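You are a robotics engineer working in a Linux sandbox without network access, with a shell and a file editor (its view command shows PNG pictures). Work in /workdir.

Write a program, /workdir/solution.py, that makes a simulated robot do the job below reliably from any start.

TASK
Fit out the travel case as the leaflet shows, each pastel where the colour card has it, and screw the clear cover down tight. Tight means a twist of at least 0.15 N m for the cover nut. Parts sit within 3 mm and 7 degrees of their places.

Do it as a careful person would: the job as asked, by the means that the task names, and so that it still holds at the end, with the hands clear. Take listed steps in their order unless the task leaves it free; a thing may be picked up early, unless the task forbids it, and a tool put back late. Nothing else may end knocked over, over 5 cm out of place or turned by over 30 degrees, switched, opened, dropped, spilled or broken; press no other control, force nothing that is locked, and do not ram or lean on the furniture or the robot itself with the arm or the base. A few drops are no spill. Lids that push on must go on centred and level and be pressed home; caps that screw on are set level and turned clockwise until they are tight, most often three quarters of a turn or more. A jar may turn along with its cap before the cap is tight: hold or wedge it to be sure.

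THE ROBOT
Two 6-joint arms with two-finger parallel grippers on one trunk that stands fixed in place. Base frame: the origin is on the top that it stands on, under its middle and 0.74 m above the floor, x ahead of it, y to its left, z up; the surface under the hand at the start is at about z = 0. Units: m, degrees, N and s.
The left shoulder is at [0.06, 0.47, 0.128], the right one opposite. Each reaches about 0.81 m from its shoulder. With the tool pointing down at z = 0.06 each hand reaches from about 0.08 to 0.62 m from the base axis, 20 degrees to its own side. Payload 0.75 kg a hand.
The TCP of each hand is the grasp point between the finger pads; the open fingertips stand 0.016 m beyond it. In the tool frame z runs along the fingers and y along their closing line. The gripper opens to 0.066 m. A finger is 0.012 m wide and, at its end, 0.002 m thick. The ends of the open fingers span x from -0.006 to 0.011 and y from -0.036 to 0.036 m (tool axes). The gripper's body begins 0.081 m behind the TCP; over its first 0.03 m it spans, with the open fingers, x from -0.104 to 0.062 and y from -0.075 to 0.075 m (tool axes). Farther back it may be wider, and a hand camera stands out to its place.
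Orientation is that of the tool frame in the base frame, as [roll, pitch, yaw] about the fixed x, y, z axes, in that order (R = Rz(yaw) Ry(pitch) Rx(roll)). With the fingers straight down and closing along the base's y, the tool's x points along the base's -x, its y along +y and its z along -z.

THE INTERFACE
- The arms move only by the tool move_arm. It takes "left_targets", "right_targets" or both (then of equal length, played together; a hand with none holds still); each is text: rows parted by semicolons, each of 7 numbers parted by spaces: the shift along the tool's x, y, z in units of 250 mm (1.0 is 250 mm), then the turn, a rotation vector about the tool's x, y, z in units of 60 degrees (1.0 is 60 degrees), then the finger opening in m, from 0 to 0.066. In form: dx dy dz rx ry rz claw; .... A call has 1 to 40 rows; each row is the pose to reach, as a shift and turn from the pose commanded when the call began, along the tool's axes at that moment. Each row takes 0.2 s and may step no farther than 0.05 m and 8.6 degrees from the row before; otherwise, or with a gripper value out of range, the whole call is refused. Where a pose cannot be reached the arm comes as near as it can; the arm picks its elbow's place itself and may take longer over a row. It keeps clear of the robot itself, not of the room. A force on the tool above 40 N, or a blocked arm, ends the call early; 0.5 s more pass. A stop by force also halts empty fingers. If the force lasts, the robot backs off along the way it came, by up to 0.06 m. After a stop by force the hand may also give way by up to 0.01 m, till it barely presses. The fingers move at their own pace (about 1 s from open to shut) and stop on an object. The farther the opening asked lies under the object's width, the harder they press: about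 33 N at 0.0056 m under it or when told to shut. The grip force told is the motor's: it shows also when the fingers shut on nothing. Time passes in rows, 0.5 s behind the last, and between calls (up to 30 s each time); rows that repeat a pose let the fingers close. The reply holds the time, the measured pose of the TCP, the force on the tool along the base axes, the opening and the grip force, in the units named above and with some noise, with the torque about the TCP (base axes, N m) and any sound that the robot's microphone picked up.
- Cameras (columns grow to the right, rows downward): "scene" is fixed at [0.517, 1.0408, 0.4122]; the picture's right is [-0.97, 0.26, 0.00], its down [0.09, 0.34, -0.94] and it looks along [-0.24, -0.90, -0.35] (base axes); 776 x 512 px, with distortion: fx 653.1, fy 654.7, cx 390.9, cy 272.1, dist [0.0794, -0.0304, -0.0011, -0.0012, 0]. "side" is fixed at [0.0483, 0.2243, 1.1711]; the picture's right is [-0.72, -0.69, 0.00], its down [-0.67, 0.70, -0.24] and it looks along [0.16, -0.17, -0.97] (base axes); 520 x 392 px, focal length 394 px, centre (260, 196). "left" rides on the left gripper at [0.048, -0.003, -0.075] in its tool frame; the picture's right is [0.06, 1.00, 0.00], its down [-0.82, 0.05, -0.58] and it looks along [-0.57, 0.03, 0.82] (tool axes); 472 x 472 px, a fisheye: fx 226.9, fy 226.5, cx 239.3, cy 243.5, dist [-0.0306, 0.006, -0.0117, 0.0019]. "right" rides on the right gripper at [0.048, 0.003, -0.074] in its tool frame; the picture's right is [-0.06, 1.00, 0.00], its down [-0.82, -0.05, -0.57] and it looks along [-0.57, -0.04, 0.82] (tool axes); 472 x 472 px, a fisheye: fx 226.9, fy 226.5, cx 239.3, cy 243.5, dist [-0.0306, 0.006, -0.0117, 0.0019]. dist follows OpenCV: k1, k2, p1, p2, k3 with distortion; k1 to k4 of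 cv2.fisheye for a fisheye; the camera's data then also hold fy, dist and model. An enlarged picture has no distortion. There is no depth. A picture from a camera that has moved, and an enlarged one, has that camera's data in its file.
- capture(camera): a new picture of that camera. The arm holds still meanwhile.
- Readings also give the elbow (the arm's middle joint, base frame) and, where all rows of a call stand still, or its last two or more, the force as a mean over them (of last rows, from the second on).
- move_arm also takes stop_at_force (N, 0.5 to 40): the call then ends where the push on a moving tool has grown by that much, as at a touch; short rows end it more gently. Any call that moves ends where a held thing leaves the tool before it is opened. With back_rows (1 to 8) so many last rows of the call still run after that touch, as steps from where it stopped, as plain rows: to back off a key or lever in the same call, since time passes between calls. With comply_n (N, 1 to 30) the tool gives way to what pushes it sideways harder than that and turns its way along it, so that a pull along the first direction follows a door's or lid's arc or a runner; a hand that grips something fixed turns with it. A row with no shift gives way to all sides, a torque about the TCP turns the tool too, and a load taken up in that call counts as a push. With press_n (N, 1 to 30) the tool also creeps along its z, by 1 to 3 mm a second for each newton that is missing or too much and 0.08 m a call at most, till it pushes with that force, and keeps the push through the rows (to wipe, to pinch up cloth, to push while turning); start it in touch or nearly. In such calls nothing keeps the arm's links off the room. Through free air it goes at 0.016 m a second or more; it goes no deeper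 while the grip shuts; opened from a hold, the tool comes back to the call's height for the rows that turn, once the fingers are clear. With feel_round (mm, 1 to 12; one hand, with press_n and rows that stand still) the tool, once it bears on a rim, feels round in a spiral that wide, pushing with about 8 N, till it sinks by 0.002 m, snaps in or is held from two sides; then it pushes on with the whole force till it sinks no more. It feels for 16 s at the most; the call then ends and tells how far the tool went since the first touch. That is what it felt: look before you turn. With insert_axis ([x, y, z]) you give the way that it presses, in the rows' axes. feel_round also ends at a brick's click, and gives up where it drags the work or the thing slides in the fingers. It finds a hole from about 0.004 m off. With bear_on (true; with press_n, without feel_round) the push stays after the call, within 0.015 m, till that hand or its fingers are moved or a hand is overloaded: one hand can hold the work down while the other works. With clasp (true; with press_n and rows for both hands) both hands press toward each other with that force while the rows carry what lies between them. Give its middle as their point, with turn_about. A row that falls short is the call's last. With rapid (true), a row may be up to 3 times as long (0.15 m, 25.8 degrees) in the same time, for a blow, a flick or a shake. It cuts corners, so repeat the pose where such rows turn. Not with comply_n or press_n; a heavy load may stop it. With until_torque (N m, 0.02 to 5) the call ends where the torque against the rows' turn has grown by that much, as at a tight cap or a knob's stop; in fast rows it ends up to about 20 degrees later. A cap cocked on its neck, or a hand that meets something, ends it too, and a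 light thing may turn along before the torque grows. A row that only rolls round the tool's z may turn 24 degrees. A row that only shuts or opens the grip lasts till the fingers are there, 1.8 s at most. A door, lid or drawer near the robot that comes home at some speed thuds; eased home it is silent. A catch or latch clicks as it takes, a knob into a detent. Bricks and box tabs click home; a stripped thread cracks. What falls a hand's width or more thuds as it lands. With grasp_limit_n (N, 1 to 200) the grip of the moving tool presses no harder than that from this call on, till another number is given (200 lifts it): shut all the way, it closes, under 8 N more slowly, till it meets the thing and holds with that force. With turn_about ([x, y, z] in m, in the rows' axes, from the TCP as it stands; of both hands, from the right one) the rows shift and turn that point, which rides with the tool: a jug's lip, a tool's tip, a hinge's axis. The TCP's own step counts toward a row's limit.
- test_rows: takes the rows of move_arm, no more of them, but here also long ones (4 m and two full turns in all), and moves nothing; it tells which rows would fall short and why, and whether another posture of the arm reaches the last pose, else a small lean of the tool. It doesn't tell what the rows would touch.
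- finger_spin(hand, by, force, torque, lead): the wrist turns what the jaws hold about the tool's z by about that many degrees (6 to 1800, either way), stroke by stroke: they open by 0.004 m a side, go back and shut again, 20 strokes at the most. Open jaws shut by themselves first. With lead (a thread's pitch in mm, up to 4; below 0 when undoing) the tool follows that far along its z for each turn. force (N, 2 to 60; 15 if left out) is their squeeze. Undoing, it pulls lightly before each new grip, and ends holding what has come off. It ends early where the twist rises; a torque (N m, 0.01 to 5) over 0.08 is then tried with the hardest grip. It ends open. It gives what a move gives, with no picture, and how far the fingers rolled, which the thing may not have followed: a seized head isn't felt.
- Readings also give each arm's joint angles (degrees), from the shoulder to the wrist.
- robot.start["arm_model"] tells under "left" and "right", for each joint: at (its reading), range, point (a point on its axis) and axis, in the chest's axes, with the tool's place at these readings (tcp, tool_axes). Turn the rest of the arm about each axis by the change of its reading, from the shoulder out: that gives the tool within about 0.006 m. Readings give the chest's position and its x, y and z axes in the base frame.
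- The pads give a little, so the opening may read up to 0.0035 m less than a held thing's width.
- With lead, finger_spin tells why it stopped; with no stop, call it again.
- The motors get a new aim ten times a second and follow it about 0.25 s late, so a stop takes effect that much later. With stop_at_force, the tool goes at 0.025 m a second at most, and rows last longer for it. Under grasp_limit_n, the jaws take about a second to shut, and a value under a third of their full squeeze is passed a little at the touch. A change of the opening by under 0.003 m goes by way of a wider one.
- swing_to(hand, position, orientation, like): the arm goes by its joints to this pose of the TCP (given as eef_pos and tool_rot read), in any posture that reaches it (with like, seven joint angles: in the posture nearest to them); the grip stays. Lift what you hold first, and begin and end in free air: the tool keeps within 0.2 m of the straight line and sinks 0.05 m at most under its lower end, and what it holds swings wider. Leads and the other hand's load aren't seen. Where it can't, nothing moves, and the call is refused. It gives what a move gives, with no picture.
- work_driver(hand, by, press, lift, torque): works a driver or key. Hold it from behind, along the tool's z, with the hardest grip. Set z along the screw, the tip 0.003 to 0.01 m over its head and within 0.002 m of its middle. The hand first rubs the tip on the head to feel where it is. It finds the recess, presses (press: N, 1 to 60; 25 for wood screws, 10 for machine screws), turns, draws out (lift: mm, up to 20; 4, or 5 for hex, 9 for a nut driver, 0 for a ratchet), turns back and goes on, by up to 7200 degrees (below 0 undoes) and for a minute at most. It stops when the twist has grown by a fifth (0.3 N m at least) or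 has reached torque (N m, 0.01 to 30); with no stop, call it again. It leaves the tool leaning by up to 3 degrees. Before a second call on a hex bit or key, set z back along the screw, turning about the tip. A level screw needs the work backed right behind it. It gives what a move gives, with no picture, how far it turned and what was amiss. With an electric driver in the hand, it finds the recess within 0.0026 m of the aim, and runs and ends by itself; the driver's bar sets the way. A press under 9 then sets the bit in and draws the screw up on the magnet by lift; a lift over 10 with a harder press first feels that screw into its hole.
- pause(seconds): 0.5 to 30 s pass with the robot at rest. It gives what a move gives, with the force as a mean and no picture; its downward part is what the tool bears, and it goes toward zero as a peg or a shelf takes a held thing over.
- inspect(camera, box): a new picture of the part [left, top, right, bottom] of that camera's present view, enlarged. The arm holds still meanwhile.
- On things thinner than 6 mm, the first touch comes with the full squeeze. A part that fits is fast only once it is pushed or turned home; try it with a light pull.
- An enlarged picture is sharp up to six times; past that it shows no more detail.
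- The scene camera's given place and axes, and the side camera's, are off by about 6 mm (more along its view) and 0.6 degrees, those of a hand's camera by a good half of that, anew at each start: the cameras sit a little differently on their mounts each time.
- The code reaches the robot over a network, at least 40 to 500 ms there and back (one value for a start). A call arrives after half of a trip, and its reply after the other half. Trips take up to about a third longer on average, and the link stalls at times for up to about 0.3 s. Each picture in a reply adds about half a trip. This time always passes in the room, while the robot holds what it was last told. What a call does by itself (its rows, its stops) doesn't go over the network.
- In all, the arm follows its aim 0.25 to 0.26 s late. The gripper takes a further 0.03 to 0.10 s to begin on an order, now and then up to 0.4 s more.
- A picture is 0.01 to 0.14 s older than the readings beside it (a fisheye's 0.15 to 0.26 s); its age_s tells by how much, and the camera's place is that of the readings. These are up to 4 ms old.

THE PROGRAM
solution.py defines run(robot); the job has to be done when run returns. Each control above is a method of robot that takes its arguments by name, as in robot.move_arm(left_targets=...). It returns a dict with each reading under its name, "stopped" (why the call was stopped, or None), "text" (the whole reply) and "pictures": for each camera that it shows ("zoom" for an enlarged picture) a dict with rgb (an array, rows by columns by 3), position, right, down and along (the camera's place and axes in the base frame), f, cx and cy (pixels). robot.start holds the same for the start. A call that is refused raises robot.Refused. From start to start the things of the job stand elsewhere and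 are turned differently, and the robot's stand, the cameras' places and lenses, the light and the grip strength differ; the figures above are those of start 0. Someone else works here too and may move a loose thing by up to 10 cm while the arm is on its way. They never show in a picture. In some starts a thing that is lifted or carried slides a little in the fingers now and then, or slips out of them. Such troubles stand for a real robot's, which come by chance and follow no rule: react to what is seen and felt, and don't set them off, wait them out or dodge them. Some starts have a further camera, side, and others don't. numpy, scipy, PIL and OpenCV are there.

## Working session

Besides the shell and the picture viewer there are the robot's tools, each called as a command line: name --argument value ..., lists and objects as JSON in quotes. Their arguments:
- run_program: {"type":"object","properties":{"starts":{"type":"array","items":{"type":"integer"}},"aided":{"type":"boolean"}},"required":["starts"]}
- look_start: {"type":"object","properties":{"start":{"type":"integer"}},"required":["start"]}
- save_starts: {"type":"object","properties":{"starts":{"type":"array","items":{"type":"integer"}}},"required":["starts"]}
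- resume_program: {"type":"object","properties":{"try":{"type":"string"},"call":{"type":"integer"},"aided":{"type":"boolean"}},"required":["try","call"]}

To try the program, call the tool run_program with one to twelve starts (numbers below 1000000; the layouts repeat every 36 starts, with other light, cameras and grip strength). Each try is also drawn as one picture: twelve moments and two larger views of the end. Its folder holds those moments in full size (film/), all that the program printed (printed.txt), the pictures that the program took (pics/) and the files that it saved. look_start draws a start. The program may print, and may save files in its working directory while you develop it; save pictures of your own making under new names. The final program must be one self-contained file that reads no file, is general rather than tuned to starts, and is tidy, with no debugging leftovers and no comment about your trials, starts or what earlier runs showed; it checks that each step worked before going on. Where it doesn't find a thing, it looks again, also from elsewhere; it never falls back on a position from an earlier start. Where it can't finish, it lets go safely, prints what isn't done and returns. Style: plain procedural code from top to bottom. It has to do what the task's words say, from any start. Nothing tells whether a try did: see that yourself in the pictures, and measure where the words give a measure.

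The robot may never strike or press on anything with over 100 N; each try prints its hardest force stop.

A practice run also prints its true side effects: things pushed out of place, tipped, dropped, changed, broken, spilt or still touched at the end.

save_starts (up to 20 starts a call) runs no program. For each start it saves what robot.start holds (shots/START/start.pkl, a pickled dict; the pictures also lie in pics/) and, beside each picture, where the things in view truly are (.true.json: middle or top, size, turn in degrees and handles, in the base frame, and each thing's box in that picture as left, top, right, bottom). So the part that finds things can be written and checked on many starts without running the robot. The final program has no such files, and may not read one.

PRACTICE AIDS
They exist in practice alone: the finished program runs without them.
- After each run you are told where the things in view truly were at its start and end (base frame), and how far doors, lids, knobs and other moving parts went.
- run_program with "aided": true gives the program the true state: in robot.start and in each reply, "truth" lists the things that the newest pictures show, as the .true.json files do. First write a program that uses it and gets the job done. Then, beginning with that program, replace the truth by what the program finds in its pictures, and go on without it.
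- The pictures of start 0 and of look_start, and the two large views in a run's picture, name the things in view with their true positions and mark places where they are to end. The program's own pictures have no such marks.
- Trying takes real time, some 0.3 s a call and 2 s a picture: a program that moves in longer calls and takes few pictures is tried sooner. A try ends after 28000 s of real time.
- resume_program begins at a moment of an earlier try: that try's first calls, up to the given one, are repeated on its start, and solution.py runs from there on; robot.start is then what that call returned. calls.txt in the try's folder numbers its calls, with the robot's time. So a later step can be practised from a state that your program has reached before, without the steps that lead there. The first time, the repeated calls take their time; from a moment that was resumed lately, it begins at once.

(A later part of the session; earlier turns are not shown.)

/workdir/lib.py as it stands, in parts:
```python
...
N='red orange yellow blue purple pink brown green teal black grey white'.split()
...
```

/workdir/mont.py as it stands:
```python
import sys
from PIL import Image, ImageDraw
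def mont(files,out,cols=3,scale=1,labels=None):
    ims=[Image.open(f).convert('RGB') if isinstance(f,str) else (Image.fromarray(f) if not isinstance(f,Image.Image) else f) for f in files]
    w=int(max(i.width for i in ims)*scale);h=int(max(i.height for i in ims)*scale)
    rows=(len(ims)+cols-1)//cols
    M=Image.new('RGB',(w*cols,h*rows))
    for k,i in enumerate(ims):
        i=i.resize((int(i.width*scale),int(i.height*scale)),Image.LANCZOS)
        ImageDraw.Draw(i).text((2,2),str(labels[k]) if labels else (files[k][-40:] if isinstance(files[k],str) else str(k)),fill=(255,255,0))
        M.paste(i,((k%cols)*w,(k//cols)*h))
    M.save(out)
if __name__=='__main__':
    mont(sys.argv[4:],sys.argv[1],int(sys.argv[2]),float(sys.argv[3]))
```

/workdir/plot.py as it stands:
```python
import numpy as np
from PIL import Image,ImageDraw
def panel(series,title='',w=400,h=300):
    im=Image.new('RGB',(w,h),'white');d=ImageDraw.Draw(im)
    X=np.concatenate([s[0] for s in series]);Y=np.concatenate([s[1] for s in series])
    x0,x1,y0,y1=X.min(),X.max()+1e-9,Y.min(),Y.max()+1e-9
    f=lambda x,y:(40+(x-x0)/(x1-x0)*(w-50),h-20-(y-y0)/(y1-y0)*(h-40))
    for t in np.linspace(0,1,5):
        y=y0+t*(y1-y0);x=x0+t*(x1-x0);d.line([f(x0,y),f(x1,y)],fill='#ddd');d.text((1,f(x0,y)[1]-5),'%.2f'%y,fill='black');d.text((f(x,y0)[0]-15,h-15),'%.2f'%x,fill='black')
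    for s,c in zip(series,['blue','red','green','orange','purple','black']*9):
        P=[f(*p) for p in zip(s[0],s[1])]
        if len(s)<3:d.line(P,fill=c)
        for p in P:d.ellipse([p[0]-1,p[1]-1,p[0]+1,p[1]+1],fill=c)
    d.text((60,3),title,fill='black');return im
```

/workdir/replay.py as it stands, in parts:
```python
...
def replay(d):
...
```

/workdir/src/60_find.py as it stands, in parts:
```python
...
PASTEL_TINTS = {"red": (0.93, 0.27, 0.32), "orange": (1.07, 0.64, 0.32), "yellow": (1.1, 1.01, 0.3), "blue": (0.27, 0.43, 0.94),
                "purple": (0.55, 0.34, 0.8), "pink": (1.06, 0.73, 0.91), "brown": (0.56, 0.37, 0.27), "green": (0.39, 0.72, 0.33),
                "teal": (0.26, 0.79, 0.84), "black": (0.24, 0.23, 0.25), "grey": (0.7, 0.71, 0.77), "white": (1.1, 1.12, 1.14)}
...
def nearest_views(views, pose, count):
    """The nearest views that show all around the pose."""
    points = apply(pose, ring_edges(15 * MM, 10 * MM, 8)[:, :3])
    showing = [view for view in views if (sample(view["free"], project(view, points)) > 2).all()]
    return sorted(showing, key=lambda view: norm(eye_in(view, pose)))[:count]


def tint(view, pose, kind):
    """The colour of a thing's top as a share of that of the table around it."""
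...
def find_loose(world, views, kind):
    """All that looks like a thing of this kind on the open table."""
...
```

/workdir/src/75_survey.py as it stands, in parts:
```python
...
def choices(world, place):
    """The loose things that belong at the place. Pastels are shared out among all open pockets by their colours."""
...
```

```bash
cd /workdir && cat t31.py lib.py replay.py build.sh sum.sh ed.py; ls runs | tail -50; cat src/50_shapes.py
```

```text
from lib import *
import lib,gc
D=[]
for d in sorted(glob.glob('runs/02[459]_*')+glob.glob('runs/03[234]_*')):
    try: F,K=loadfits(d);w,V=K['stock'][0]
    except Exception as e: continue
    del K;gc.collect();DBG.clear()
    V=[fat(w,v) for v in V];w.setdefault('vacant',[]);take_stock(w,V)
    for p in w['to do']:
        if p['kind']!='pastel': continue
        c=choices(w,p)
        if not c: print(d,'missing',p['name']);continue
        T=c[0]['pose'];far=[tint(v,T,'pastel') for v in nearest_views(V,T,5)];near=[]
        for i in range(len(F)):
            if F.F[i][0]=='pastel' and apart(F.F[i][4],T)<.006 and norm(eye_in(F.F[i][1],T))<.19:
                n,v,P,Q,*X=F[i];near.append(tint(v,Q,'pastel'));break
        D.append((d[5:],N[p['field']],far,near))
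    del F
pickle.dump(D,open('v/tints.pkl','wb'));print(len(D))
import pickle,sys,glob,time,os
sys.path.insert(0,'/workdir')
for _f in sorted(glob.glob('/workdir/src/*.py')): exec(compile(open(_f).read(),_f,'exec'))
from plot import panel
from mont import mont
np.set_printoptions(precision=2,suppress=True,linewidth=200)
U=np.array([1e3]*3+[180/np.pi]*3)
def overlay(view,items,z=2,crop=None):
    im=cv2.resize(view['rgb'],None,fx=z,fy=z,interpolation=cv2.INTER_CUBIC)
    fr=cv2.resize(view['free'],None,fx=z,fy=z)>0.5
    im[fr^ndimage.binary_erosion(fr)]=(255,0,255)
    for (pts),c in zip(items,[(0,255,0),(255,0,0),(0,255,255),(255,255,0)]*20):
        for u in (project(view,pts)+.5)*z:
            if 0<=u[0]<im.shape[1] and 0<=u[1]<im.shape[0]: im[int(u[1]),int(u[0])]=c
    if crop is not None:
        c=(project(view,np.array([crop[0]]))[0]+.5)*z;return cv2.getRectSubPix(im,(crop[1],crop[1]),(float(int(c[0]))+.5,float(int(c[1]))+.5))
    return im
def shp(view,shape,pose): return apply(pose,shape(eye_in(view,pose))[:,:3])
def rd(r,h):
    T=shift(*r[h+'_eef_pos']);T[:3,:3]=Rotation.from_euler('xyz',r[h+'_tool_rot'],degrees=True).as_matrix();return T
def dbg(*a):
    if VERB[0]: print(*a)
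VERB=[0];DBG=[]
def dbg_fit(name,views,shape,fit,expected):
    DBG.append((views[-1],fit,shape));dbg('fit',name,fit['count'],round(fit['share'],2),untwist(inv(expected)@fit['pose'])*U)
def loadfits(d):
    F,K=pickle.load(open(d+'/fits.pkl','rb'))
    return [(n,{**v,'free':cv2.distanceTransform(np.unpackbits(fr)[:v['rgb'][...,0].size].reshape(v['rgb'].shape[:2]),cv2.DIST_L2,3),'image':cv2.GaussianBlur(np.float32(v['rgb']),(0,0),.6)},P,T,*X) for n,v,fr,P,T,*X in F],K
def ray(v,u):
    x,y=(u[0]-v['cx'])/v['f'],(u[1]-v['cy'])/v.get('fy',v['f'])
    if v.get('model')=='fisheye': x,y=cv2.fisheye.undistortPoints(np.array([[[x,y]]],float),np.eye(3),np.array(v['dist'],float))[0,0]
    d=v['camera'][:3,:3]@[x,y,1];return v['camera'][:3,3],d/norm(d)
def tri(obs):
    R=[ray(v,u) for v,u in obs];A=[np.eye(3)-np.outer(d,d) for o,d in R];P=np.linalg.solve(sum(A),sum(a@o for a,(o,d) in zip(A,R)));return P,[round(norm(a@(P-o))*1e3,2) for a,(o,d) in zip(A,R)]
def onz(v,u,z):
    o,d=ray(v,u);return o+d*(z-o[2])/d[2]
def fat(w,v):
    a=w['arms'][v['hand']=='right'];a['reading'],a['width']=v['reading'],v['opening'];return new_view(a,v,v['aim'])
def loadworld(s):
    d=sorted(glob.glob('/workdir/runs/01[56]_start%d'%s))[0];_,K=pickle.load(open(d+'/fits.pkl','rb'));w=K['world']
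    return w,[fat(w,v) for v in K['views']],[(t,fat(w,v)) for t,v in K['close']]
SS=(0,1,3,4,5,15,17,18,24,27,31,34)
N='red orange yellow blue purple pink brown green teal black grey white'.split()
_lw=loadworld
def loadworld(s):
    w,V,C=_lw(s);w.update(pickle.load(open('/workdir/WW.pkl','rb'))[s]);return w,V,C
def plain(v):
    rgb=v['rgb'];rows,columns=np.indices(rgb.shape[:2]);field=np.pad(np.ones_like(rows)[1:-1,1:-1],1)>0
    if v.get('model')=='fisheye': field&=(np.hypot(columns-v['cx'],rows-v['cy'])<1.04*v['f'])&(rows<.87*len(rgb))
    return masked({**v,'free':field,'image':cv2.GaussianBlur(np.float32(rgb),(0,0),.6)},[apply(v['tool'],b) for b in finger_bodies(v['opening'])])
def stretch(im):
    im=np.float32(im);g=im.mean(2);m=g>.5*np.percentile(g,80);lo,hi=np.percentile(g[m],[1,99]);return np.uint8(np.clip((im-im[m].mean(0)+g[m].mean()-lo)/(hi-lo+8)*220+20,0,255))
class Refused(Exception): pass
class Lazy:
    def __init__(s,F): s.F=F
    def __len__(s): return len(s.F)
    def __getitem__(s,i):
        n,v,fr,P,T,*X=s.F[i]
        return (n,{**v,'free':cv2.distanceTransform(np.unpackbits(fr)[:v['rgb'][...,0].size].reshape(v['rgb'].shape[:2]),cv2.DIST_L2,3),'image':cv2.GaussianBlur(np.float32(v['rgb']),(0,0),.6)},P,T,*X)
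def loadfits(d):
    F,K=pickle.load(open(d+'/fits.pkl','rb'));return Lazy(F),K
from lib import *
import lib,json
from PIL import Image
def camT(p):
    T=shift(*p['position']);T[:3,:3]=Rotation.from_matrix(np.c_[p['right'],p['down'],p['along']]).as_matrix();return T
def replay(d):
    s=d.split('start')[1];st=pickle.load(open(f'shots/{s}/start.pkl','rb'))
    w={"arms":[new_arm(n,None) for n in('left','right')],"to do":list_places(),"fitted":{},"vacant":[]}
    M={h:inv(rd(st,h))@camT(st['pictures'][h]) for h in('left','right')}
    P=sorted((int(os.path.basename(f).split('_')[0]),f) for f in glob.glob(d+'/pics/*.png') if 'zoom' not in f)[4:]
    def view(k,width=.066):
        f=dict(P)[k];h=f.split('_')[-1][:-4];p=json.load(open(f[:-3]+'json'));p['rgb']=np.array(Image.open(f).convert('RGB'))
        a=w['arms'][h=='right'];a['reading']=camT(p)@inv(M[h]);a['width']=width;return new_view(a,p)
    ks=[k for k,_ in P];it=iter(ks[16:22]);lib.travel=lambda *a:None;lib.look=lambda a:view(next(it))
    V=survey(w,[view(k) for k in ks[:16]]);take_stock(w,V);DBG.clear()
    t=''.join(f.split('_')[-1][0] for _,f in P);import re
    S=[ks[m.start():m.end()] for m in re.finditer('l'*8+'r'*8,t)]
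    return w,V,view,S
#!/bin/bash
# build.sh dev [exp.py] | final
cd /workdir
join(){ for f in "$@"; do cat $f; echo; echo; done; }
if [ "$1" = final ]; then join src/*.py | grep -v '#D$' | python3 -c "import sys;print(sys.stdin.read().rstrip())" > solution.py
else (join src/*.py $2; cat dev.py) > solution.py; fi
python3 -c "import ast;ast.parse(open('/workdir/solution.py').read())" && wc -l solution.py
#!/bin/bash
for d in /workdir/runs/$1_start*/; do echo "== $(basename $d) $(tail -1 $d/dbg.txt) lineups $(grep -c 'line up' $d/dbg.txt) $(cut -c1-90 $d/printed.txt)"; grep "TROUBLE\|DROPPED\|Error\|REFUSED" $d/dbg.txt | tr -s ' ' | cut -c1-110 | head -${2:-6}; done
import re,glob
def sub(old,new):
    hits=[f for f in glob.glob('/workdir/src/*.py') if old in open(f).read()]
    assert len(hits)==1 and open(hits[0]).read().count(old)==1,(old,hits)
    s=open(hits[0]).read();open(hits[0],'w').write(s.replace(old,new))
def fn(name,new=''):
    "replace (or delete) a top-level function"
    for f in glob.glob('/workdir/src/*.py'):
        s=open(f).read();m=re.search(r'^def %s\(.*?(?=^\S|\Z)'%name,s.replace('def %s('%name,'def %s('%name),re.S|re.M)
        if m:
            tail='\n\n\n' if m.end()<len(s) else '\n'
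            out=s[:m.start()]+(new.strip('\n')+tail if new else '')+s[m.end():]
            open(f,'w').write(out.rstrip('\n')+'\n');return
    raise KeyError(name)
029_start39
029_start40
029_start41
029_start42
029_start43
029_start44
029_start46
029_start48
029_start49
031_start0
031_start2
031_start4
032_start0
032_start1
032_start2
032_start3
032_start4
032_start5
032_start6
032_start7
033_start50
033_start51
033_start52
033_start53
033_start54
033_start60
033_start62
033_start63
033_start64
033_start67
033_start68
033_start70
034_start14
034_start2
034_start26
034_start32
034_start34
034_start4
035_start45
035_start47
035_start55
035_start56
035_start57
035_start58
035_start59
035_start61
035_start65
035_start66
035_start69
035_start71
# ---------------------------------------------------------------- the shapes of the things, each about its foot's middle

BAY_Y = np.array([99.15, 33.05, -33.05, -99.15]) * MM
ROW_X = np.array([-34, 0, 34]) * MM
SLOT_Y = np.array([66.15, 0, -66.15]) * MM
STUD_Y = np.array([138.5, -138.5]) * MM
TRAY_FLOOR, RACK_FLOOR, SLOT_FLOOR, POCKET_FLOOR, CASE_TOP = np.array([4, 4, 7, 10, 30]) * MM
SIZE = {kind: np.array(size) * MM for kind, size in {
    "pastel": (44.4, 16.4, 16.6), "divider": (126, 5, 22), "nut": (22.8, 22.8, 14.5), "knob": (23, 23, 22),
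    "cover": (295, 137, 3), "tray": (212, 248, 12), "rack": (70, 88, 12)}.items()}


def boxes_mm(*rows):
    return np.array([[*sorted(row[0:2]), *sorted(row[2:4]), *row[4:]] for row in rows], float) * np.r_[[MM] * 6, 1]


def build_case():
    table, wood, foam, cradle = range(4)
    rows = [(-999, 999, -999, 999, -10, 0, table), (-68.5, 68.5, -147.5, 147.5, 0, 7, wood),
            (69.8, 81.6, -148.8, 148.8, 0, 10, cradle)]
    walls = (129.5, 69.25, 63.05, 3.1, -3.1, -63.05, -69.25, -129.5)
    ribs = (-59.5, -43.7, -24.3, -9.7, 9.7, 24.3, 43.7, 59.5)
    for side in (1, -1):
        rows += [(-68.5, 68.5, 129.5 * side, 147.5 * side, 7, 30, wood), (63.6 * side, 68.5 * side, -129.5, 129.5, 7, 30, wood),
                 (-81.6, 81.6, 148.8 * side, 160.8 * side, 0, 10, cradle), (-81.6, -69.8, 119 * side, 148.8 * side, 0, 10, cradle)]
        rows += [(59.5 * side, 63.6 * side, *walls[k:k + 2], 7, 30, wood) for k in (0, 2, 4, 6)]
    for y, left, right in zip(BAY_Y / MM, walls[::2], walls[1::2]):
        rows += [(-59.5, 59.5, left, y + 23.7, 7, 16, foam), (-59.5, 59.5, y - 23.7, right, 7, 16, foam),
                 (-59.5, 59.5, y - 23.7, y + 23.7, 7, 10, foam)]
        rows += [(*ribs[k:k + 2], y - 23.7, y + 23.7, 10, 16, foam) for k in (0, 2, 4, 6)]
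    return boxes_mm(*rows)


CASE_BOXES = build_case()
CASE_EDGES = box_edges(CASE_BOXES, 4 * MM)
CASE_FITTINGS = boxes_mm((-105, -68.6, -62, 62, 0, 22, 0), (-3, 3, 135.5, 141.5, 30.1, 47, 0), (-3, 3, -141.5, -135.5, 30.1, 47, 0))
TRAY_BOXES = boxes_mm((-103.5, 103.5, -121.5, 121.5, 0, 4, 1), (103.5, 106, -124, 124, 0, 12, 1), (-103.5, 103.5, 121.5, 124, 0, 12, 1),
                      (-106, -103.5, -124, 124, 0, 12, 1), (-103.5, 103.5, -124, -121.5, 0, 12, 1))
ROBOT_BOXES = boxes_mm((-55, 55, -55, 55, 0, 80, 1), (-200, 30, -30, 30, 0, 900, 1),
                       *[(-150, 160, y - 100, y + 100, 0, 12, 1) for y in (470, -470)],
                       *[(-150, 60 + x, y - width, y + width, 33, 170, 1)
                         for y in (470, -470) for x, width in ring_edges(114, 0, 24)[1:6, :2]])
HAND_BODIES = [box_edges(boxes_mm(box), 25 * MM)[:, :3] for box in (
    (-35, 35, -76, 76, -130, -78, 1), (-118, -35, -28, 28, -135, -80, 1),
    (35, 66, -25, 25, -120, -62, 1), (-35, 35, -35, 35, -235, -130, 1))]


def finger_points(opening, side, *points):
    return (np.array(points) * MM + [0, opening / 2, 0]) * [1, side, 1]


def finger_edges(opening):
    """The outline of both fingers as the hand camera sees it, in the tool's frame."""
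    lines = (((9.37, 0.23, 14.6), (15.4, 13.4, -15.4), 30), ((8, 0, 15.8), (0, 0, 15.8), 8),
             ((-1.75, 0.08, 14.6), (-16.8, 4.26, -27.4), 40))
    return np.concatenate([line_edges(*finger_points(opening, side, start, end), count)[1:]
                           for side in (1, -1) for start, end, count in lines])


def finger_bodies(opening):
    """Convex pieces that cover the fingers in the hand camera's picture, in the tool's frame."""
    pieces = (((9.4, 0, 16), (-2, 0, 16), (-29, 6, -63), (17, 16, -21), (-29, 40, -63)),
              ((18, 9, -26), (18, 120, -26), (-30, 120, -90), (-30, 6, -90)))
    return [finger_points(opening, side, *piece) for side in (1, -1) for piece in pieces]


def hand_bodies(opening):
    """Convex pieces of the hand and its wedge-shaped fingers, as points on their outside in the tool's frame."""
    wedge = [(3.8 + edge * min(5.6 + 0.4 * back, 28), outer * (1.3 + 0.46 * back), 16 - back)
             for back in (0, 3, 7, 13, 22, 36, 60) for edge in (-1, -0.3, 0.3, 1) for outer in (0, 1)]
    return HAND_BODIES + [finger_points(opening, side, *wedge) for side in (1, -1)]


def case_shape(world):
    """The case's edges, less those behind the parts that are already in it."""
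    boxes = np.concatenate([CASE_BOXES, CASE_FITTINGS, *world["fitted"].values()])
    return lambda eye: unhidden(CASE_EDGES, boxes, eye)


def solid(kind):
    length, width, height = SIZE[kind] / MM
    return boxes_mm((-length / 2, length / 2, -width / 2, width / 2, 0, height, 1))


def points_on(kind, pose):
    """Points along the edges of the box around a thing."""
    return apply(pose, box_edges(solid(kind), SIZE[kind][0] / 14)[:, :3])


def block_shape(kind):
    edges = box_edges(solid(kind), 2.5 * MM, 7)
    return lambda eye: unhidden(edges, solid(kind), eye)


def nut_shape(eye):
    radius, foot, top = SIZE["nut"][0] / 2, 4.5 * MM, SIZE["nut"][2]
    low = ring_edges(radius, foot, 40)
    parts = [ring_edges(radius, top, 40), ring_edges(3.3 * MM, top, 14), low[low[:, :2] @ eye[:2] > radius ** 2]]
    if norm(eye[:2]) > 2 * radius:
        for angle in np.arctan2(eye[1], eye[0]) + np.arccos(radius / norm(eye[:2])) * np.array([1, -1]):
            parts.append(line_edges(*apply(turn("z", angle), [[radius, 0, foot], [radius, 0, top]]), 4))
    return np.concatenate(parts)


def knob_shape(eye):
    """The clear cover hardly shows, but its twelve-sided knob tells its whole pose."""
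    low, high = (ring_edges(SIZE["knob"][0] / 2, z, 12)[:, :3] for z in (9 * MM, SIZE["knob"][2]))
    middles = (low + np.roll(low, 1, 0))[:, :2] / 2
    facing = ((eye[:2] - middles) * middles).sum(1) > 0
    lines = [(high[k - 1], high[k]) for k in range(12)] + [(low[k - 1], low[k]) for k in range(12) if facing[k]]
    lines += [(low[k - 1], high[k - 1]) for k in range(12) if facing[k] != facing[k - 1]]
    return np.concatenate([line_edges(*line, 6) for line in lines])


SHAPE = {"pastel": block_shape("pastel"), "divider": block_shape("divider"), "cover": knob_shape, "nut": nut_shape}
MARK = {"pastel": "pastel", "divider": "divider", "cover": "knob", "nut": "nut"}
```

```bash
cd /workdir && cat src/20_arm.py src/30_motion.py src/40_vision.py
```

```text
# ---------------------------------------------------------------- the arm as a model
# Joints, in radians: waist, shoulder (from upright), elbow, forearm roll, wrist pitch, tool roll.

UPPER_ARM, FOREARM, HAND = 0.3059, 0.3, 0.19975


def tool_pose(arm, q):
    return (shift(*arm["shoulder"]) @ turn("z", q[0]) @ turn("y", q[1]) @ shift(z=UPPER_ARM) @ turn("y", q[2])
            @ shift(z=FOREARM) @ turn("z", q[3]) @ turn("y", q[4]) @ turn("z", q[5]) @ shift(z=HAND))


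def joints(arm, pose):
    x, y, z = pose[:3, 3] - HAND * pose[:3, 2] - arm["shoulder"]
    elbow = np.arccos(np.clip((x * x + y * y + z * z - UPPER_ARM ** 2 - FOREARM ** 2) / (2 * UPPER_ARM * FOREARM), -1, 1))
    waist = np.arctan2(y, x)
    shoulder = np.arctan2(np.hypot(x, y), z) - np.arctan2(FOREARM * np.sin(elbow), UPPER_ARM + FOREARM * np.cos(elbow))
    wrist = turn("y", -shoulder - elbow) @ turn("z", -waist) @ pose
    return np.array([waist, shoulder, elbow, np.arctan2(wrist[1, 2], wrist[0, 2]),
                     np.arccos(np.clip(wrist[2, 2], -1, 1)), np.arctan2(wrist[2, 1], -wrist[2, 0])])


def loads(q):
    """The weight on each joint, as a share of that with the arm stretched out."""
    upper, fore, hand = np.sin([q[1], q[1] + q[2], q[1] + q[2] + q[4]])
    return np.array([0, 0.55 * upper + 0.38 * fore + 0.07 * hand, 0.85 * fore + 0.15 * hand, 0, hand, 0])


def true_pose(arm, reading):
    """Where the tool really is when the motors read this pose."""
    q = joints(arm, reading)
    errors = arm["errors"]
    return shift(*errors[12:15]) @ tool_pose(arm, q + errors[:6] + errors[6:12] * loads(q))


def reading_for(arm, pose):
    """What the motors read when the tool really is at this pose."""
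    errors = arm["errors"]
    q = joints(arm, shift(*-errors[12:15]) @ pose) - errors[:6]
    return tool_pose(arm, q - errors[6:12] * loads(q))


def camera_mount(arm):
    return twist(arm["errors"][15:]) @ arm["mount"]


def new_arm(name, robot):
    """Its errors are six joint offsets, six bends under load, the shift of its base and six of the camera's mount."""
    side = 1 if name == "left" else -1
    return {"name": name, "side": side, "shoulder": np.array([0.06, 0.47 * side, 0.128]), "errors": np.zeros(21),
            "mount": flat(48 * MM, -3 * MM * side, -74.7 * MM, (90 - 3.43 * side) * DEG) @ turn("x", -35.1 * DEG),
            "sightings": [], "slack": np.zeros(6), "robot": robot, "opening": OPEN, "load": None, "in step": False}
# ---------------------------------------------------------------- moving

OPEN = 0.066
SAG = np.array([0, 1.65, 0.65, 0, 0, 0]) * DEG
STICTION = np.array([0.27, 0.55, 0.38, 0.05, 0.07, 0.27]) * DEG
TRAVEL_HEIGHT = 0.088


def note(arm, reply):
    name = arm["name"]
    arm["reading"] = shift(*reply[name + "_eef_pos"])
    arm["reading"][:3, :3] = Rotation.from_euler("xyz", reply[name + "_tool_rot"], degrees=True).as_matrix()
    arm["width"] = reply[name + "_grip_width"]
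    arm["push"] = reply.get(name + "_mean force", reply[name + "_force"])[2]
    arm["twist"] = reply[name + "_torque"][2]
    return reply


def tool_of(arm):
    return true_pose(arm, arm["reading"])


def slack_after(arm, command):
    """How far each joint trails through its stiction, once this command has followed the present one."""
    return np.clip(arm["slack"] + joints(arm, command) - joints(arm, arm["command"]), -STICTION, STICTION)


def send(arm, commands, **options):
    """Play commanded poses, and raise Trouble where the robot stops early or falls short."""
    for first in range(0, len(commands), 40):
        part = commands[first:first + 40]
        rows = [[*untwist(inv(arm["command"]) @ pose) / spread(250, 60), arm["opening"]] for pose in part]
        targets = {arm["name"] + "_targets": ";".join(" ".join(f"{value:.6f}" for value in row) for row in rows)}
        reply = note(arm, arm["robot"].move_arm(**targets, **options))
        for pose in part:
            arm["slack"], arm["command"] = slack_after(arm, pose), pose
        failure = reply["stopped"] or "the arm can't reach there" * ("out of reach" in reply["text"])
        if failure:
            lose_step(arm)
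        if arm["load"] and (arm["width"] < arm["load"]["grip"]["width"] / 2 or "left the tool" in failure):
            raise Dropped(f"the {arm['load']['kind']} slipped out of the fingers")
        if failure:
            raise Trouble(failure)


def command_for(arm, q, slack):
    """The command that holds the joints at these readings."""
    return tool_pose(arm, q - SAG * loads(q) + slack)


def lose_step(arm):
    """Once the robot has moved by itself, its command is known only roughly till the next swing."""
    arm["slack"], arm["in step"] = np.zeros(6), False
    arm["command"] = command_for(arm, joints(arm, arm["reading"]), 0)


def swing(arm, pose):
    """Give the arm an absolute command, which the rows that follow build on."""
    command = command_for(arm, joints(arm, reading_for(arm, pose)), arm["slack"])
    angles = Rotation.from_matrix(command[:3, :3]).as_euler("xyz", degrees=True)
    reply = note(arm, arm["robot"].swing_to(hand=arm["name"], position=command[:3, 3].tolist(), orientation=angles.tolist()))
    arm["command"], arm["in step"] = command, not reply["stopped"]


def paced(path, step, degrees=7.0):
    """Poses along a path, a function on 0 to 1, that lie at most a step apart."""
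    for count in itertools.count(1):
        poses = [path(k / count) for k in range(count + 1)]
        moves = (untwist(inv(a) @ b) for a, b in zip(poses, poses[1:]))
        if all(norm(move[:3]) <= step and norm(move[3:]) <= degrees * DEG for move in moves):
            return poses[1:]


def straight(start, end, step, degrees=7.0):
    move = untwist(inv(start) @ end)
    return paced(lambda share: start @ twist(move * share), step, degrees)


def by_joints(arm, start, end, step):
    first, last = joints(arm, start), joints(arm, end)
    return paced(lambda share: tool_pose(arm, first + (last - first) * share), step)


def follow(arm, way):
    """Move the tool through these poses, with commands that allow for the sag and the stiction of each joint."""
    q, slack, commands = joints(arm, arm["reading"]), arm["slack"], [arm["command"]]
    unexplained = joints(arm, arm["command"]) - joints(arm, command_for(arm, q, slack))
    for pose in way:
        before, q = q, joints(arm, reading_for(arm, pose))
        slack = np.clip(slack + 8 * (q - before), -STICTION, STICTION)
        unexplained *= np.exp(-2 * norm(q - before))
        commands += straight(commands[-1], command_for(arm, q, slack + unexplained), 0.045, 8.3)
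    send(arm, commands[1:] + commands[-1:] * 2)
    dbg("follow", len(way), (tool_of(arm) - way[-1])[:3, 3] / MM, untwist(inv(way[-1]) @ tool_of(arm))[3:] / DEG, unexplained / DEG)  #D


def glide(arm, pose):
    follow(arm, straight(tool_of(arm), pose, 0.01))


def raised(pose, height=TRAVEL_HEIGHT):
    return shift(z=max(height - pose[2, 3], 0)) @ pose


def rise(arm):
    """Lift the tool straight up, and bring the arm in step there if that is needed."""
    if tool_of(arm)[2, 3] < TRAVEL_HEIGHT - 4 * MM:
        glide(arm, raised(tool_of(arm)))
    if not arm["in step"]:
        swing(arm, shift(z=10 * MM) @ tool_of(arm))


def nudge(arm, move, yaw=0.0):
    """Shift and turn the tool by a little, with a command that first takes up the stiction of each joint."""
    command = arm["command"]
    offset = joints(arm, arm["reading"]) - joints(arm, command) + arm["slack"]
    for _ in range(60):
        reached = tool_pose(arm, joints(arm, command) + offset - slack_after(arm, command))
        command = shift(*0.4 * (move - (reached - arm["reading"])[:3, 3])) @ command
        if yaw:
            command = command @ turn("z", -0.4 * (yaw - yaw_of(reached @ inv(arm["reading"]))))
    send(arm, straight(arm["command"], command, 4 * MM) + [command] * 2)


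def steer(arm, goal):
    """Bring the tool back to the goal's position if it has wandered off."""
    for _ in range(3):
        off = (goal - tool_of(arm))[:3, 3]
        if norm(off) > 1.5 * MM:
            nudge(arm, 0.7 * off)


def set_fingers(arm, opening, squeeze=200):
    arm["opening"] = opening
    send(arm, [arm["command"]] * 4, grasp_limit_n=squeeze)


def roll(arm, by, degrees, sink=0.0, **options):
    """Roll the wrist, so many degrees a row, while the tool sinks. Clockwise is positive."""
    commands = paced(lambda share: arm["command"] @ flat(0, 0, sink * share, by * share), 1, degrees)
    send(arm, commands + commands[-1:], **options)


def lift_out(arm, height):
    """Raise the tool in short steps that keep it plumb, so that what it holds does not bind."""
    goal = shift(z=1.5 * height) @ tool_of(arm)
    for _ in range(12):
        off = (goal - tool_of(arm))[:3, 3]
        if off[2] > 3 * MM:
            nudge(arm, np.r_[0.6 * off[:2], 4 * MM])


def lower(arm, held, goal, entry, play, length=0.0):
    """Lower what the tool holds (a pose in its frame) to the goal in short steps, steering all the way, till it is there
    or bears on something. For the last stretch, the entry, it has only so much play. Gives the height that is left."""
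    free_push, wiggles = None, 0
    for _ in range(50):
        part = tool_of(arm) @ held
        off, yaw = (goal - part)[:3, 3], yaw_of(goal @ inv(part))
        above_entry = -off[2] - entry
        dbg("  lower", off / MM, round(yaw / DEG, 2), arm["push"], round(above_entry / MM, 1))  #D
        if free_push is None or above_entry > 1.5 * MM:
            free_push = np.clip(arm["push"], 1.5, 6)
        if off[2] > -0.15 * play:
            break
        if arm["push"] > free_push + 2.5:
            if off[2] > -2 * MM or wiggles == 2 or arm["push"] > 14:
                break
            wiggles += 1
            nudge(arm, np.r_[off[:2], 0])
            continue
        drop = min(max(1.5 * MM, play, 0.4 * above_entry), 0.5 * MM - off[2])
        if -0.5 * MM < above_entry < 2.5 * MM and np.hypot(norm(off[:2]), yaw * length / 2) > 0.7 * play:
            drop = 0.5 * MM
        elif above_entry < -2 * MM:
            drop = min(4 * MM, max(1.2 * MM, -0.6 * off[2]))
        gain = 0.8 if norm(off[:2]) > 1.2 * MM else 0.55
        nudge(arm, np.r_[gain * off[:2], -drop], 0.7 * yaw if abs(yaw) > 0.25 * DEG and above_entry > 0 else 0)
    return -off[2]
# ---------------------------------------------------------------- fitting known shapes to pictures
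# A view is a picture with its lens, its camera pose and, as "free", each pixel's distance from what hides the scene.
# Edges are rows of a point and its direction. Boxes are rows of x, x, y, y, z, z and a number for the material.

def project(view, points):
    """The pixels of points in the base frame."""
    x, y, z = np.moveaxis(apply(inv(view["camera"]), points), -1, 0)
    if view.get("model") == "fisheye":
        radius = np.hypot(x, y) + 1e-12
        angle = np.minimum(np.arctan2(radius, z), 1.45)
        scale = angle * np.polyval([*view["dist"][::-1], 1], angle ** 2) / radius
    else:
        scale = 1 / np.maximum(z, 1e-3)
    return np.stack([view["f"] * x * scale + view["cx"], view.get("fy", view["f"]) * y * scale + view["cy"]], -1) - 0.5


def sample(image, pixels, method=cv2.INTER_LINEAR):
    grid = np.float32(pixels).reshape(len(pixels), -1, 2)
    return cv2.remap(image, grid, None, method).reshape(pixels.shape[:-1] + image.shape[2:])


def masked(view, bodies):
    """The view without what lies behind these convex bodies, each given by points on its edges."""
    free = np.uint8(view["free"] > 0)
    for points in bodies:
        pixels = project(view, points)
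        cv2.fillConvexPoly(free, cv2.convexHull(np.int32(np.clip(pixels, -2e4, 2e4).round())), 0)
    return {**view, "free": cv2.distanceTransform(free, cv2.DIST_L2, 3)}


def line_edges(start, end, count):
    along = np.subtract(end, start)
    points = start + along * ((np.arange(count) + 0.5) / count)[:, None]
    return np.c_[points, np.tile(along / norm(along), (count, 1))]


def ring_edges(radius, z, count):
    angle = np.arange(count) * 2 * np.pi / count
    return np.c_[radius * np.cos(angle), radius * np.sin(angle), z + 0 * angle, -np.sin(angle), np.cos(angle), 0 * angle]


def box_edges(boxes, step, least=1):
    """The ridges of a body built of boxes, and the seams between its materials, lifted just off the surface."""
    low, high, material = boxes[:, 0:6:2], boxes[:, 1:6:2], boxes[:, 6]
    found = []
    for box, axis, first, second in itertools.product(boxes[material > 0], range(3), (0, 1), (0, 1)):
        start, end = (box[np.roll([side, first, second], axis) + [0, 2, 4]] for side in (0, 1))
        edges = line_edges(start, end, max(least, round(norm(end - start) / step)))
        around = np.roll([[0, 1, 1], [0, 1, -1], [0, -1, -1], [0, -1, 1]], axis, 1) * 1e-6
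        probes = edges[:, None, None, :3] + around[:, None]
        inside = ((probes > low) & (probes < high)).all(3)
        solid = inside.any(2)
        kinds = np.ma.array(material[inside.argmax(2)], mask=~solid)
        keep = (solid.sum(1) == 1) | (solid.sum(1) < 4) & np.ma.filled(kinds.min(1) != kinds.max(1), False)
        edges[:, :3] += ~solid @ around
        found.append(edges[keep])
    return np.concatenate(found)


def unhidden(edges, boxes, eye, pose=np.eye(4)):
    """The edges that no box hides from the eye. The pose is that of their frame in the boxes' frame."""
    points = apply(pose, edges[:, None, :3])
    ray = apply(pose, eye) - points + 1e-12
    near, far = (boxes[:, 0:6:2] - points) / ray, (boxes[:, 1:6:2] - points) / ray
    enter, leave = np.minimum(near, far).max(2), np.maximum(near, far).min(2)
    return edges[~((enter < leave) & (leave > 0) & (enter < 1)).any(1)]


def eye_in(view, pose):
    return (inv(pose) @ view["camera"])[:3, 3]


def edge_profiles(view, edges, pose, reach):
    """For each edge point in sight, the colour gradient across the edge at every half pixel within reach, and
    how far the edge moves across itself as the pose changes."""
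    pixels = project(view, apply(pose, edges[:, :3]))
    seen = sample(view["free"], pixels) > 2.5 if len(edges) else np.zeros(0, bool)
    if seen.sum() < 6:
        return np.zeros((0, 4 * reach + 1, 3)), np.zeros((0, 6))
    points, along, pixels = edges[seen, :3], edges[seen, 3:], pixels[seen]
    moved = (project(view, apply(pose, points[:, None] + 1e-5 * np.eye(3))) - pixels[:, None]) / 1e-5
    tangent = np.einsum("nk,nkj->nj", along, moved)
    tangent /= norm(tangent, axis=1)[:, None] + 1e-9
    normal = tangent[:, ::-1] * [-1, 1]
    by_shift = np.einsum("nkj,nj->nk", moved, normal)
    across = pixels[:, None] + normal[:, None] * np.arange(-reach - 0.5, reach + 0.6, 0.5)[:, None]
    colours = sum(sample(view["image"], across + side * tangent[:, None], cv2.INTER_CUBIC) for side in (-1.2, 0, 1.2)) / 3
    gradient = (colours[:, 2:] - colours[:, :-2]) * (sample(view["free"], across)[:, 1:-1, None] > 1.5)
    return gradient, np.c_[by_shift, np.cross(points, by_shift)]


def search_pose(views, shape, pose, doubt, reach):
    """The pose, within about the doubt, that lays most edges of the shape on edges of the pictures."""
    profiles = [edge_profiles(view, shape(eye_in(view, pose)), pose, reach) for view in views]
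    gradient, jacobian = (np.concatenate(part) for part in zip(*profiles))
    if not len(gradient):
        return pose
    skip = len(gradient) // 500 + 1
    strength, jacobian = norm(gradient[::skip], axis=2), jacobian[::skip] * doubt * 2
    strength = np.sqrt(strength + 4)
    strength -= strength.mean(1)[:, None]
    random = np.random.default_rng(0)
    stiffness = jacobian.T @ jacobian / len(jacobian)
    best = np.zeros((1, 6))
    for width in np.geomspace(1.5 * reach, 1, 6):
        scatter = inv(np.eye(6) + stiffness / width ** 2 * 3)
        tries = np.r_[best, best[random.integers(len(best), size=1200)] + random.multivariate_normal(np.zeros(6), scatter, 1200)]
        smooth = np.pad(ndimage.gaussian_filter1d(strength, width / 3, axis=1, mode="constant"), ((0, 0), (1, 1)))
        index = np.clip(np.rint(tries @ jacobian.T).astype(int) + 2 * reach + 1, 0, 4 * reach + 2)
        score = smooth[np.arange(len(smooth)), index].mean(1) - 0.01 * (tries ** 2).sum(1)
        best = tries[np.argsort(-score)[:40]]
    return pose @ twist(best[0] * doubt)


def fit_pose(views, shape, expected, doubt, searches=(), reaches=(3, 2, 2)):
    """Fit a shape, a function from the eye's place to the edges seen from there. Gives the pose, its covariance, the
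    number of edge points in sight and the share of them that the pictures confirm."""
    pose = expected
    for reach in searches:
        pose = search_pose(views, shape, pose, doubt, reach)
    shapes = [shape(eye_in(view, pose)) for view in views]
    for reach in reaches:
        profiles = [edge_profiles(view, edges, pose, reach) for view, edges in zip(views, shapes)]
        gradient, jacobian = (np.concatenate(part) for part in zip(*profiles))
        strength = norm(gradient, axis=2)
        before, here, after = strength[:, :-2], strength[:, 1:-1], strength[:, 2:]
        places = np.arange(-reach + 0.5, reach, 0.5)
        peaks = here * (here > before) * (here >= after)
        pick = np.arange(len(peaks)), (peaks * np.exp(-(places / reach) ** 2)).argmax(1)
        offset = (places + 0.25 * (before - after) / np.minimum(before - 2 * here + after, -1e-6))[pick]
        trust = np.clip((peaks[pick] - 1.5) / 8, 0, 1)
        offset = np.where(trust > 0, offset, reach)
        strayed, step = untwist(inv(expected) @ pose), np.zeros(6)
        for _ in range(6):
            weight = trust / (1 + ((offset - jacobian @ step) / (reach / 4)) ** 2)
            covariance = inv(jacobian.T @ (jacobian * weight[:, None]) + np.diag(doubt ** -2))
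            step = covariance @ (jacobian.T @ (weight * offset) - strayed / doubt ** 2)
        pose = pose @ twist(step)
    confirmed = (abs(offset - jacobian @ step) < 0.7) * np.minimum(4 * trust, 1)
    return {"pose": pose, "covariance": covariance, "count": len(offset), "share": confirmed.sum() / max(len(offset), 1)}
```

```bash
cd /workdir && sed -i "s/w.setdefault('vacant',\[\]);take_stock/w.setdefault('vacant',[]);w['colours']=N;take_stock/" t31.py && time timeout 570 python3 t31.py
```

```text
runs/025_start15 missing pastel 1 of bay 3
runs/025_start15 missing pastel 1 of bay 4
runs/025_start18 missing pastel 1 of bay 4
runs/025_start2 missing pastel 1 of bay 4
runs/025_start2 missing pastel 2 of bay 4
runs/025_start27 missing pastel 1 of bay 3
runs/025_start27 missing pastel 1 of bay 4
runs/025_start27 missing pastel 2 of bay 4
runs/025_start3 missing pastel 1 of bay 3
runs/025_start3 missing pastel 1 of bay 4
runs/025_start3 missing pastel 2 of bay 4
runs/025_start31 missing pastel 1 of bay 3
runs/025_start31 missing pastel 1 of bay 4
runs/025_start31 missing pastel 2 of bay 4
runs/025_start32 missing pastel 1 of bay 3
runs/025_start32 missing pastel 2 of bay 4
runs/025_start4 missing pastel 1 of bay 3
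runs/025_start4 missing pastel 1 of bay 4
runs/025_start4 missing pastel 2 of bay 4
runs/025_start5 missing pastel 1 of bay 4
runs/025_start5 missing pastel 2 of bay 4
runs/025_start8 missing pastel 1 of bay 3
runs/025_start8 missing pastel 1 of bay 4
487
real	3m55.597s
user	5m19.087s
sys	0m4.546s
```

```bash
cd /workdir && cat > t32.py <<'E'
from replay import *
import gc
D=[]
for d in sorted(glob.glob('runs/035_*')):
    w,V,view,S=replay(d);
    s=d.split('start')[1]
    F=[t for t in find_loose(w,V,'pastel')]
    print(d,len(F),sum(t['kind']=='pastel' for t in w['loose']),len(S))
    for p in w['to do']:
        if p['kind']!='pastel': continue
        c=choices(w,p)
        if not c: print(d,'missing',p['name']);continue
        T=c[0]['pose'];far=[tint(v,T,'pastel') for v in nearest_views(V,T,5)]
        D.append((d[5:],N[p['field']],far,[]))
    DBG.clear();gc.collect()
pickle.dump(D,open('v/tints2.pkl','wb'));print(len(D))
E
time timeout 570 python3 t32.py
```

```text
runs/035_start45 14 12 1
runs/035_start47 18 12 6
runs/035_start55 14 12 8
runs/035_start56 13 12 6
runs/035_start57 13 12 2
runs/035_start58 19 12 1
runs/035_start59 12 12 1
runs/035_start61 18 12 3
runs/035_start61 missing pastel 3 of bay 2
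runs/035_start65 12 12 3
runs/035_start66 12 12 1
runs/035_start69 14 12 3
runs/035_start71 13 12 2
143
real	6m6.858s
user	8m14.313s
sys	0m1.491s
```

```bash
cd /workdir && cat > t33.py <<'E'
from lib import *
D=pickle.load(open('v/tints.pkl','rb'))+pickle.load(open('v/tints2.pkl','rb'))
R=np.array([PASTEL_TINTS[n] for n in N])
for n in N:
    far=np.array([t for d,m,f,c in D if m==n for t in f[:3]]);near=np.array([t for d,m,f,c in D if m==n for t in c])
    r=R[N.index(n)]
    s=far@r/(r@r);res=norm(far/s[:,None]-r,axis=1)
    s2=near@r/(r@r);res2=norm(near/s2[:,None]-r,axis=1)
    print(f'{n:7s}',r,np.median(far,0),np.median(near,0),'s',np.percentile(s,[0,1,5,50,95,99,100]),'res',np.percentile(res,[50,95,100]),'| s',np.percentile(s2,[0,50,100]),np.percentile(res2,[50,100]))
E
python3 t33.py
```

```text
red     [0.93 0.27 0.32] [0.94 0.28 0.33] [0.93 0.27 0.33] s [0.86 0.93 0.96 1.01 1.13 1.24 1.61] res [0.02 0.05 0.11] | s [0.64 1.   1.41] [0.01 0.6 ]
orange  [1.07 0.64 0.32] [1.07 0.66 0.34] [1.07 0.64 0.34] s [0.92 0.93 0.96 1.01 1.09 1.13 1.14] res [0.03 0.16 0.27] | s [0.89 1.01 1.08] [0.03 0.26]
yellow  [1.1  1.01 0.3 ] [1.1  1.02 0.33] [1.08 1.   0.29] s [0.92 0.93 0.95 1.01 1.11 1.15 1.16] res [0.03 0.23 0.34] | s [0.9  0.98 1.14] [0.04 0.28]
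blue    [0.27 0.43 0.94] [0.27 0.43 0.96] [0.26 0.42 0.94] s [0.74 0.89 0.95 1.02 1.16 1.17 1.36] res [0.01 0.06 0.09] | s [0.82 0.99 1.45] [0.02 0.56]
purple  [0.55 0.34 0.8 ] [0.56 0.35 0.81] [0.53 0.33 0.8 ] s [0.75 0.87 0.94 1.02 1.11 1.12 1.15] res [0.02 0.06 0.1 ] | s [0.8  0.98 1.09] [0.01 0.07]
pink    [1.06 0.73 0.91] [1.07 0.77 0.94] [1.06 0.73 0.91] s [0.76 0.87 0.94 1.02 1.12 1.14 1.15] res [0.02 0.09 0.14] | s [0.9  1.   1.14] [0.02 0.25]
brown   [0.56 0.37 0.27] [0.58 0.38 0.29] [0.56 0.36 0.27] s [0.82 0.88 0.97 1.04 1.19 1.32 1.55] res [0.01 0.03 0.2 ] | s [0.72 0.99 2.44] [0.01 0.22]
green   [0.39 0.72 0.33] [0.41 0.75 0.34] [0.38 0.71 0.31] s [0.87 0.91 0.96 1.04 1.12 1.17 1.36] res [0.02 0.03 0.05] | s [0.87 0.97 1.16] [0.02 0.06]
teal    [0.26 0.79 0.84] [0.26 0.81 0.86] [0.25 0.77 0.83] s [0.88 0.89 0.92 1.03 1.15 1.19 1.19] res [0.02 0.06 0.09] | s [0.85 0.98 1.16] [0.02 0.07]
black   [0.24 0.23 0.25] [0.24 0.24 0.26] [0.23 0.23 0.25] s [0.68 0.77 0.88 1.02 1.17 1.24 1.24] res [0.01 0.03 0.05] | s [0.75 0.98 1.24] [0.01 0.03]
grey    [0.7  0.71 0.77] [0.72 0.73 0.79] [0.7  0.71 0.78] s [0.72 0.77 0.83 1.03 1.14 1.17 1.48] res [0.01 0.29 0.37] | s [0.91 1.   1.14] [0.01 0.09]
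white   [1.1  1.12 1.14] [1.11 1.14 1.18] [1.08 1.11 1.14] s [0.89 0.89 0.91 1.02 1.13 1.18 1.2 ] res [0.03 0.11 0.15] | s [0.87 0.99 1.08] [0.02 0.09]
```

```bash
cd /workdir && cat > t33.py <<'E'
from lib import *
D=[x for x in pickle.load(open('v/tints.pkl','rb'))+pickle.load(open('v/tints2.pkl','rb')) if not x[0].startswith('025')]
R=np.array([PASTEL_TINTS[n] for n in N])
def hs(t,r): t=np.array(t);return norm(t/norm(t,axis=-1,keepdims=True)-r/norm(r),axis=-1),np.log(norm(t,axis=-1)/norm(r))
for n in N:
    r=R[N.index(n)];out=f'{n:7s}'
    for nm,T in (('first',[f[0] for d,m,f,c in D if m==n]),('med3',[np.median(f[:3],0) for d,m,f,c in D if m==n]),('med5',[np.median(f,0) for d,m,f,c in D if m==n]),('near',[t for d,m,f,c in D if m==n for t in c])):
        h,s=hs(T,r);out+=f' | {nm} h {np.sort(h)[-2:]} s {np.sort(s)[[0,-1]]}'
    print(out)
for d,m,f,c in D:
    h,s=hs(f[:3]+c,R[N.index(m)])
    if h.max()>.1 or abs(s).max()>.22: print(d,m,h,s)
print(np.array([hs(R,r)[0] for r in R]))
E
python3 t33.py
```

```text
red     | first h [0.05 0.05] s [-0.07  0.21] | med3 h [0.05 0.06] s [-0.06  0.21] | med5 h [0.05 0.06] s [-0.08  0.21] | near h [0.05 0.53] s [-0.45  0.49]
orange  | first h [0.12 0.17] s [-0.05  0.12] | med3 h [0.13 0.17] s [-0.05  0.11] | med5 h [0.15 0.19] s [-0.05  0.11] | near h [0.14 0.2 ] s [-0.12  0.07]
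yellow  | first h [0.19 0.19] s [-0.07  0.14] | med3 h [0.19 0.2 ] s [-0.06  0.15] | med5 h [0.19 0.2 ] s [-0.06  0.15] | near h [0.12 0.18] s [-0.11  0.13]
blue    | first h [0.06 0.07] s [-0.1   0.16] | med3 h [0.06 0.07] s [-0.1   0.15] | med5 h [0.07 0.07] s [-0.1   0.15] | near h [0.08 0.48] s [-0.2   0.49]
purple  | first h [0.07 0.09] s [-0.1   0.11] | med3 h [0.07 0.08] s [-0.2   0.11] | med5 h [0.07 0.08] s [-0.2  0.1] | near h [0.06 0.07] s [-0.22  0.08]
pink    | first h [0.05 0.06] s [-0.11  0.14] | med3 h [0.06 0.06] s [-0.12  0.13] | med5 h [0.06 0.06] s [-0.13  0.13] | near h [0.04 0.15] s [-0.1   0.14]
brown   | first h [0.05 0.12] s [-0.19  0.25] | med3 h [0.05 0.06] s [-0.17  0.21] | med5 h [0.05 0.17] s [-0.03  0.34] | near h [0.05 0.29] s [-0.33  0.93]
green   | first h [0.03 0.04] s [-0.11  0.13] | med3 h [0.03 0.04] s [-0.11  0.14] | med5 h [0.06 0.07] s [-0.04  0.17] | near h [0.06 0.07] s [-0.14  0.15]
teal    | first h [0.05 0.06] s [-0.13  0.18] | med3 h [0.05 0.05] s [-0.12  0.16] | med5 h [0.05 0.06] s [-0.12  0.16] | near h [0.06 0.06] s [-0.17  0.15]
black   | first h [0.07 0.08] s [-0.24  0.21] | med3 h [0.06 0.08] s [-0.29  0.2 ] | med5 h [0.06 0.08] s [-0.26  0.19] | near h [0.06 0.07] s [-0.29  0.21]
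grey    | first h [0.04 0.08] s [-0.05  0.16] | med3 h [0.05 0.08] s [-0.05  0.15] | med5 h [0.05 0.08] s [-0.04  0.2 ] | near h [0.05 0.07] s [-0.09  0.13]
white   | first h [0.06 0.06] s [-0.11  0.16] | med3 h [0.06 0.06] s [-0.11  0.18] | med5 h [0.06 0.06] s [-0.11  0.18] | near h [0.04 0.05] s [-0.14  0.08]
024_start18 orange [0.12 0.13 0.15 0.14] [0.01 0.01 0.02 0.02]
024_start18 yellow [0.12 0.14 0.16 0.12] [0.11 0.12 0.09 0.04]
024_start8 brown [0.02 0.01 0.02] [0.25 0.21 0.21]
029_start37 red [0.   0.02 0.01 0.03] [ 0.18  0.03  0.05 -0.45]
029_start37 orange [0.17 0.15 0.21 0.2 ] [0.09 0.08 0.07 0.07]
029_start37 yellow [0.08 0.1  0.11 0.01] [-0.05 -0.04 -0.08 -0.08]
029_start42 orange [0.03 0.09 0.11 0.01] [-0.01  0.   -0.07 -0.02]
029_start42 yellow [0.11 0.09 0.07 0.04] [0.03 0.05 0.07 0.03]
029_start43 blue [0.06 0.06 0.03 0.01] [-0.01 -0.    0.31 -0.02]
029_start43 purple [0.01 0.   0.01 0.01] [-0.1  -0.28 -0.2  -0.22]
029_start43 brown [0.02 0.01 0.02 0.03] [-0.19 -0.02 -0.17 -0.33]
029_start44 brown [0.01 0.01 0.02 0.29] [0.12 0.08 0.1  0.93]
033_start50 red [0.03 0.03 0.03 0.03] [0.21 0.17 0.22 0.18]
033_start51 blue [0.02 0.01 0.   0.01] [-0.06 -0.1  -0.3  -0.15]
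033_start51 pink [0.02 0.   0.04 0.15] [0.07 0.06 0.04 0.14]
033_start63 red [0.01 0.   0.01 0.53] [-0.07 -0.06 -0.04  0.49]
033_start63 orange [0.11 0.13 0.13 0.12] [0.   0.02 0.01 0.01]
033_start63 yellow [0.19 0.09 0.22 0.18] [ 0.   -0.02  0.03 -0.  ]
033_start63 grey [0.03 0.03 0.   0.  ] [0.15 0.13 0.39 0.1 ]
033_start68 blue [0.01 0.02 0.01 0.48] [0.04 0.04 0.02 0.49]
033_start68 black [0.03 0.04 0.07 0.03] [-0.12 -0.15 -0.   -0.29]
033_start70 pink [0.01 0.01 0.02 0.01] [-0.02 -0.02 -0.27 -0.04]
034_start14 red [0.02 0.02 0.11] [0.11 0.15 0.48]
034_start26 orange [0.12 0.1  0.12] [0.11 0.09 0.13]
034_start26 yellow [0.19 0.2  0.19] [0.03 0.03 0.04]
034_start26 black [0.07 0.04 0.12] [-0.01 -0.01  0.12]
035_start45 orange [0.07 0.01 0.12] [0.03 0.04 0.04]
035_start45 yellow [0.08 0.09 0.11] [-0.01  0.01 -0.03]
035_start47 yellow [0.15 0.12 0.15] [-0.01 -0.02 -0.02]
035_start57 green [0.03 0.02 0.02] [-0.11 -0.14  0.31]
035_start57 black [0.03 0.01 0.02] [-0.24 -0.39 -0.29]
035_start58 yellow [0.12 0.13 0.15] [0.02 0.04 0.02]
035_start58 brown [0.01 0.02 0.08] [0.05 0.13 0.34]
035_start61 brown [0.12 0.06 0.27] [0.06 0.19 0.48]
[[0.   0.25 0.46 0.88 0.6  0.41 0.29 0.73 0.89 0.53 0.55 0.54]
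 [0.25 0.   0.21 0.86 0.63 0.37 0.14 0.52 0.79 0.44 0.46 0.44]
 [0.46 0.21 0.   0.87 0.7  0.43 0.24 0.36 0.72 0.44 0.46 0.43]
 [0.88 0.86 0.87 0.   0.31 0.52 0.74 0.68 0.32 0.45 0.44 0.46]
 [0.6  0.63 0.7  0.31 0.   0.28 0.5  0.64 0.47 0.29 0.29 0.31]
 [0.41 0.37 0.43 0.52 0.28 0.   0.23 0.47 0.51 0.13 0.16 0.16]
 [0.29 0.14 0.24 0.74 0.5  0.23 0.   0.45 0.67 0.3  0.33 0.31]
 [0.73 0.52 0.36 0.68 0.64 0.47 0.45 0.   0.43 0.37 0.36 0.34]
 [0.89 0.79 0.72 0.32 0.47 0.51 0.67 0.43 0.   0.39 0.37 0.38]
 [0.53 0.44 0.44 0.45 0.29 0.13 0.3  0.37 0.39 0.   0.03 0.03]
 [0.55 0.46 0.46 0.44 0.29 0.16 0.33 0.36 0.37 0.03 0.   0.03]
 [0.54 0.44 0.43 0.46 0.31 0.16 0.31 0.34 0.38 0.03 0.03 0.  ]]
```

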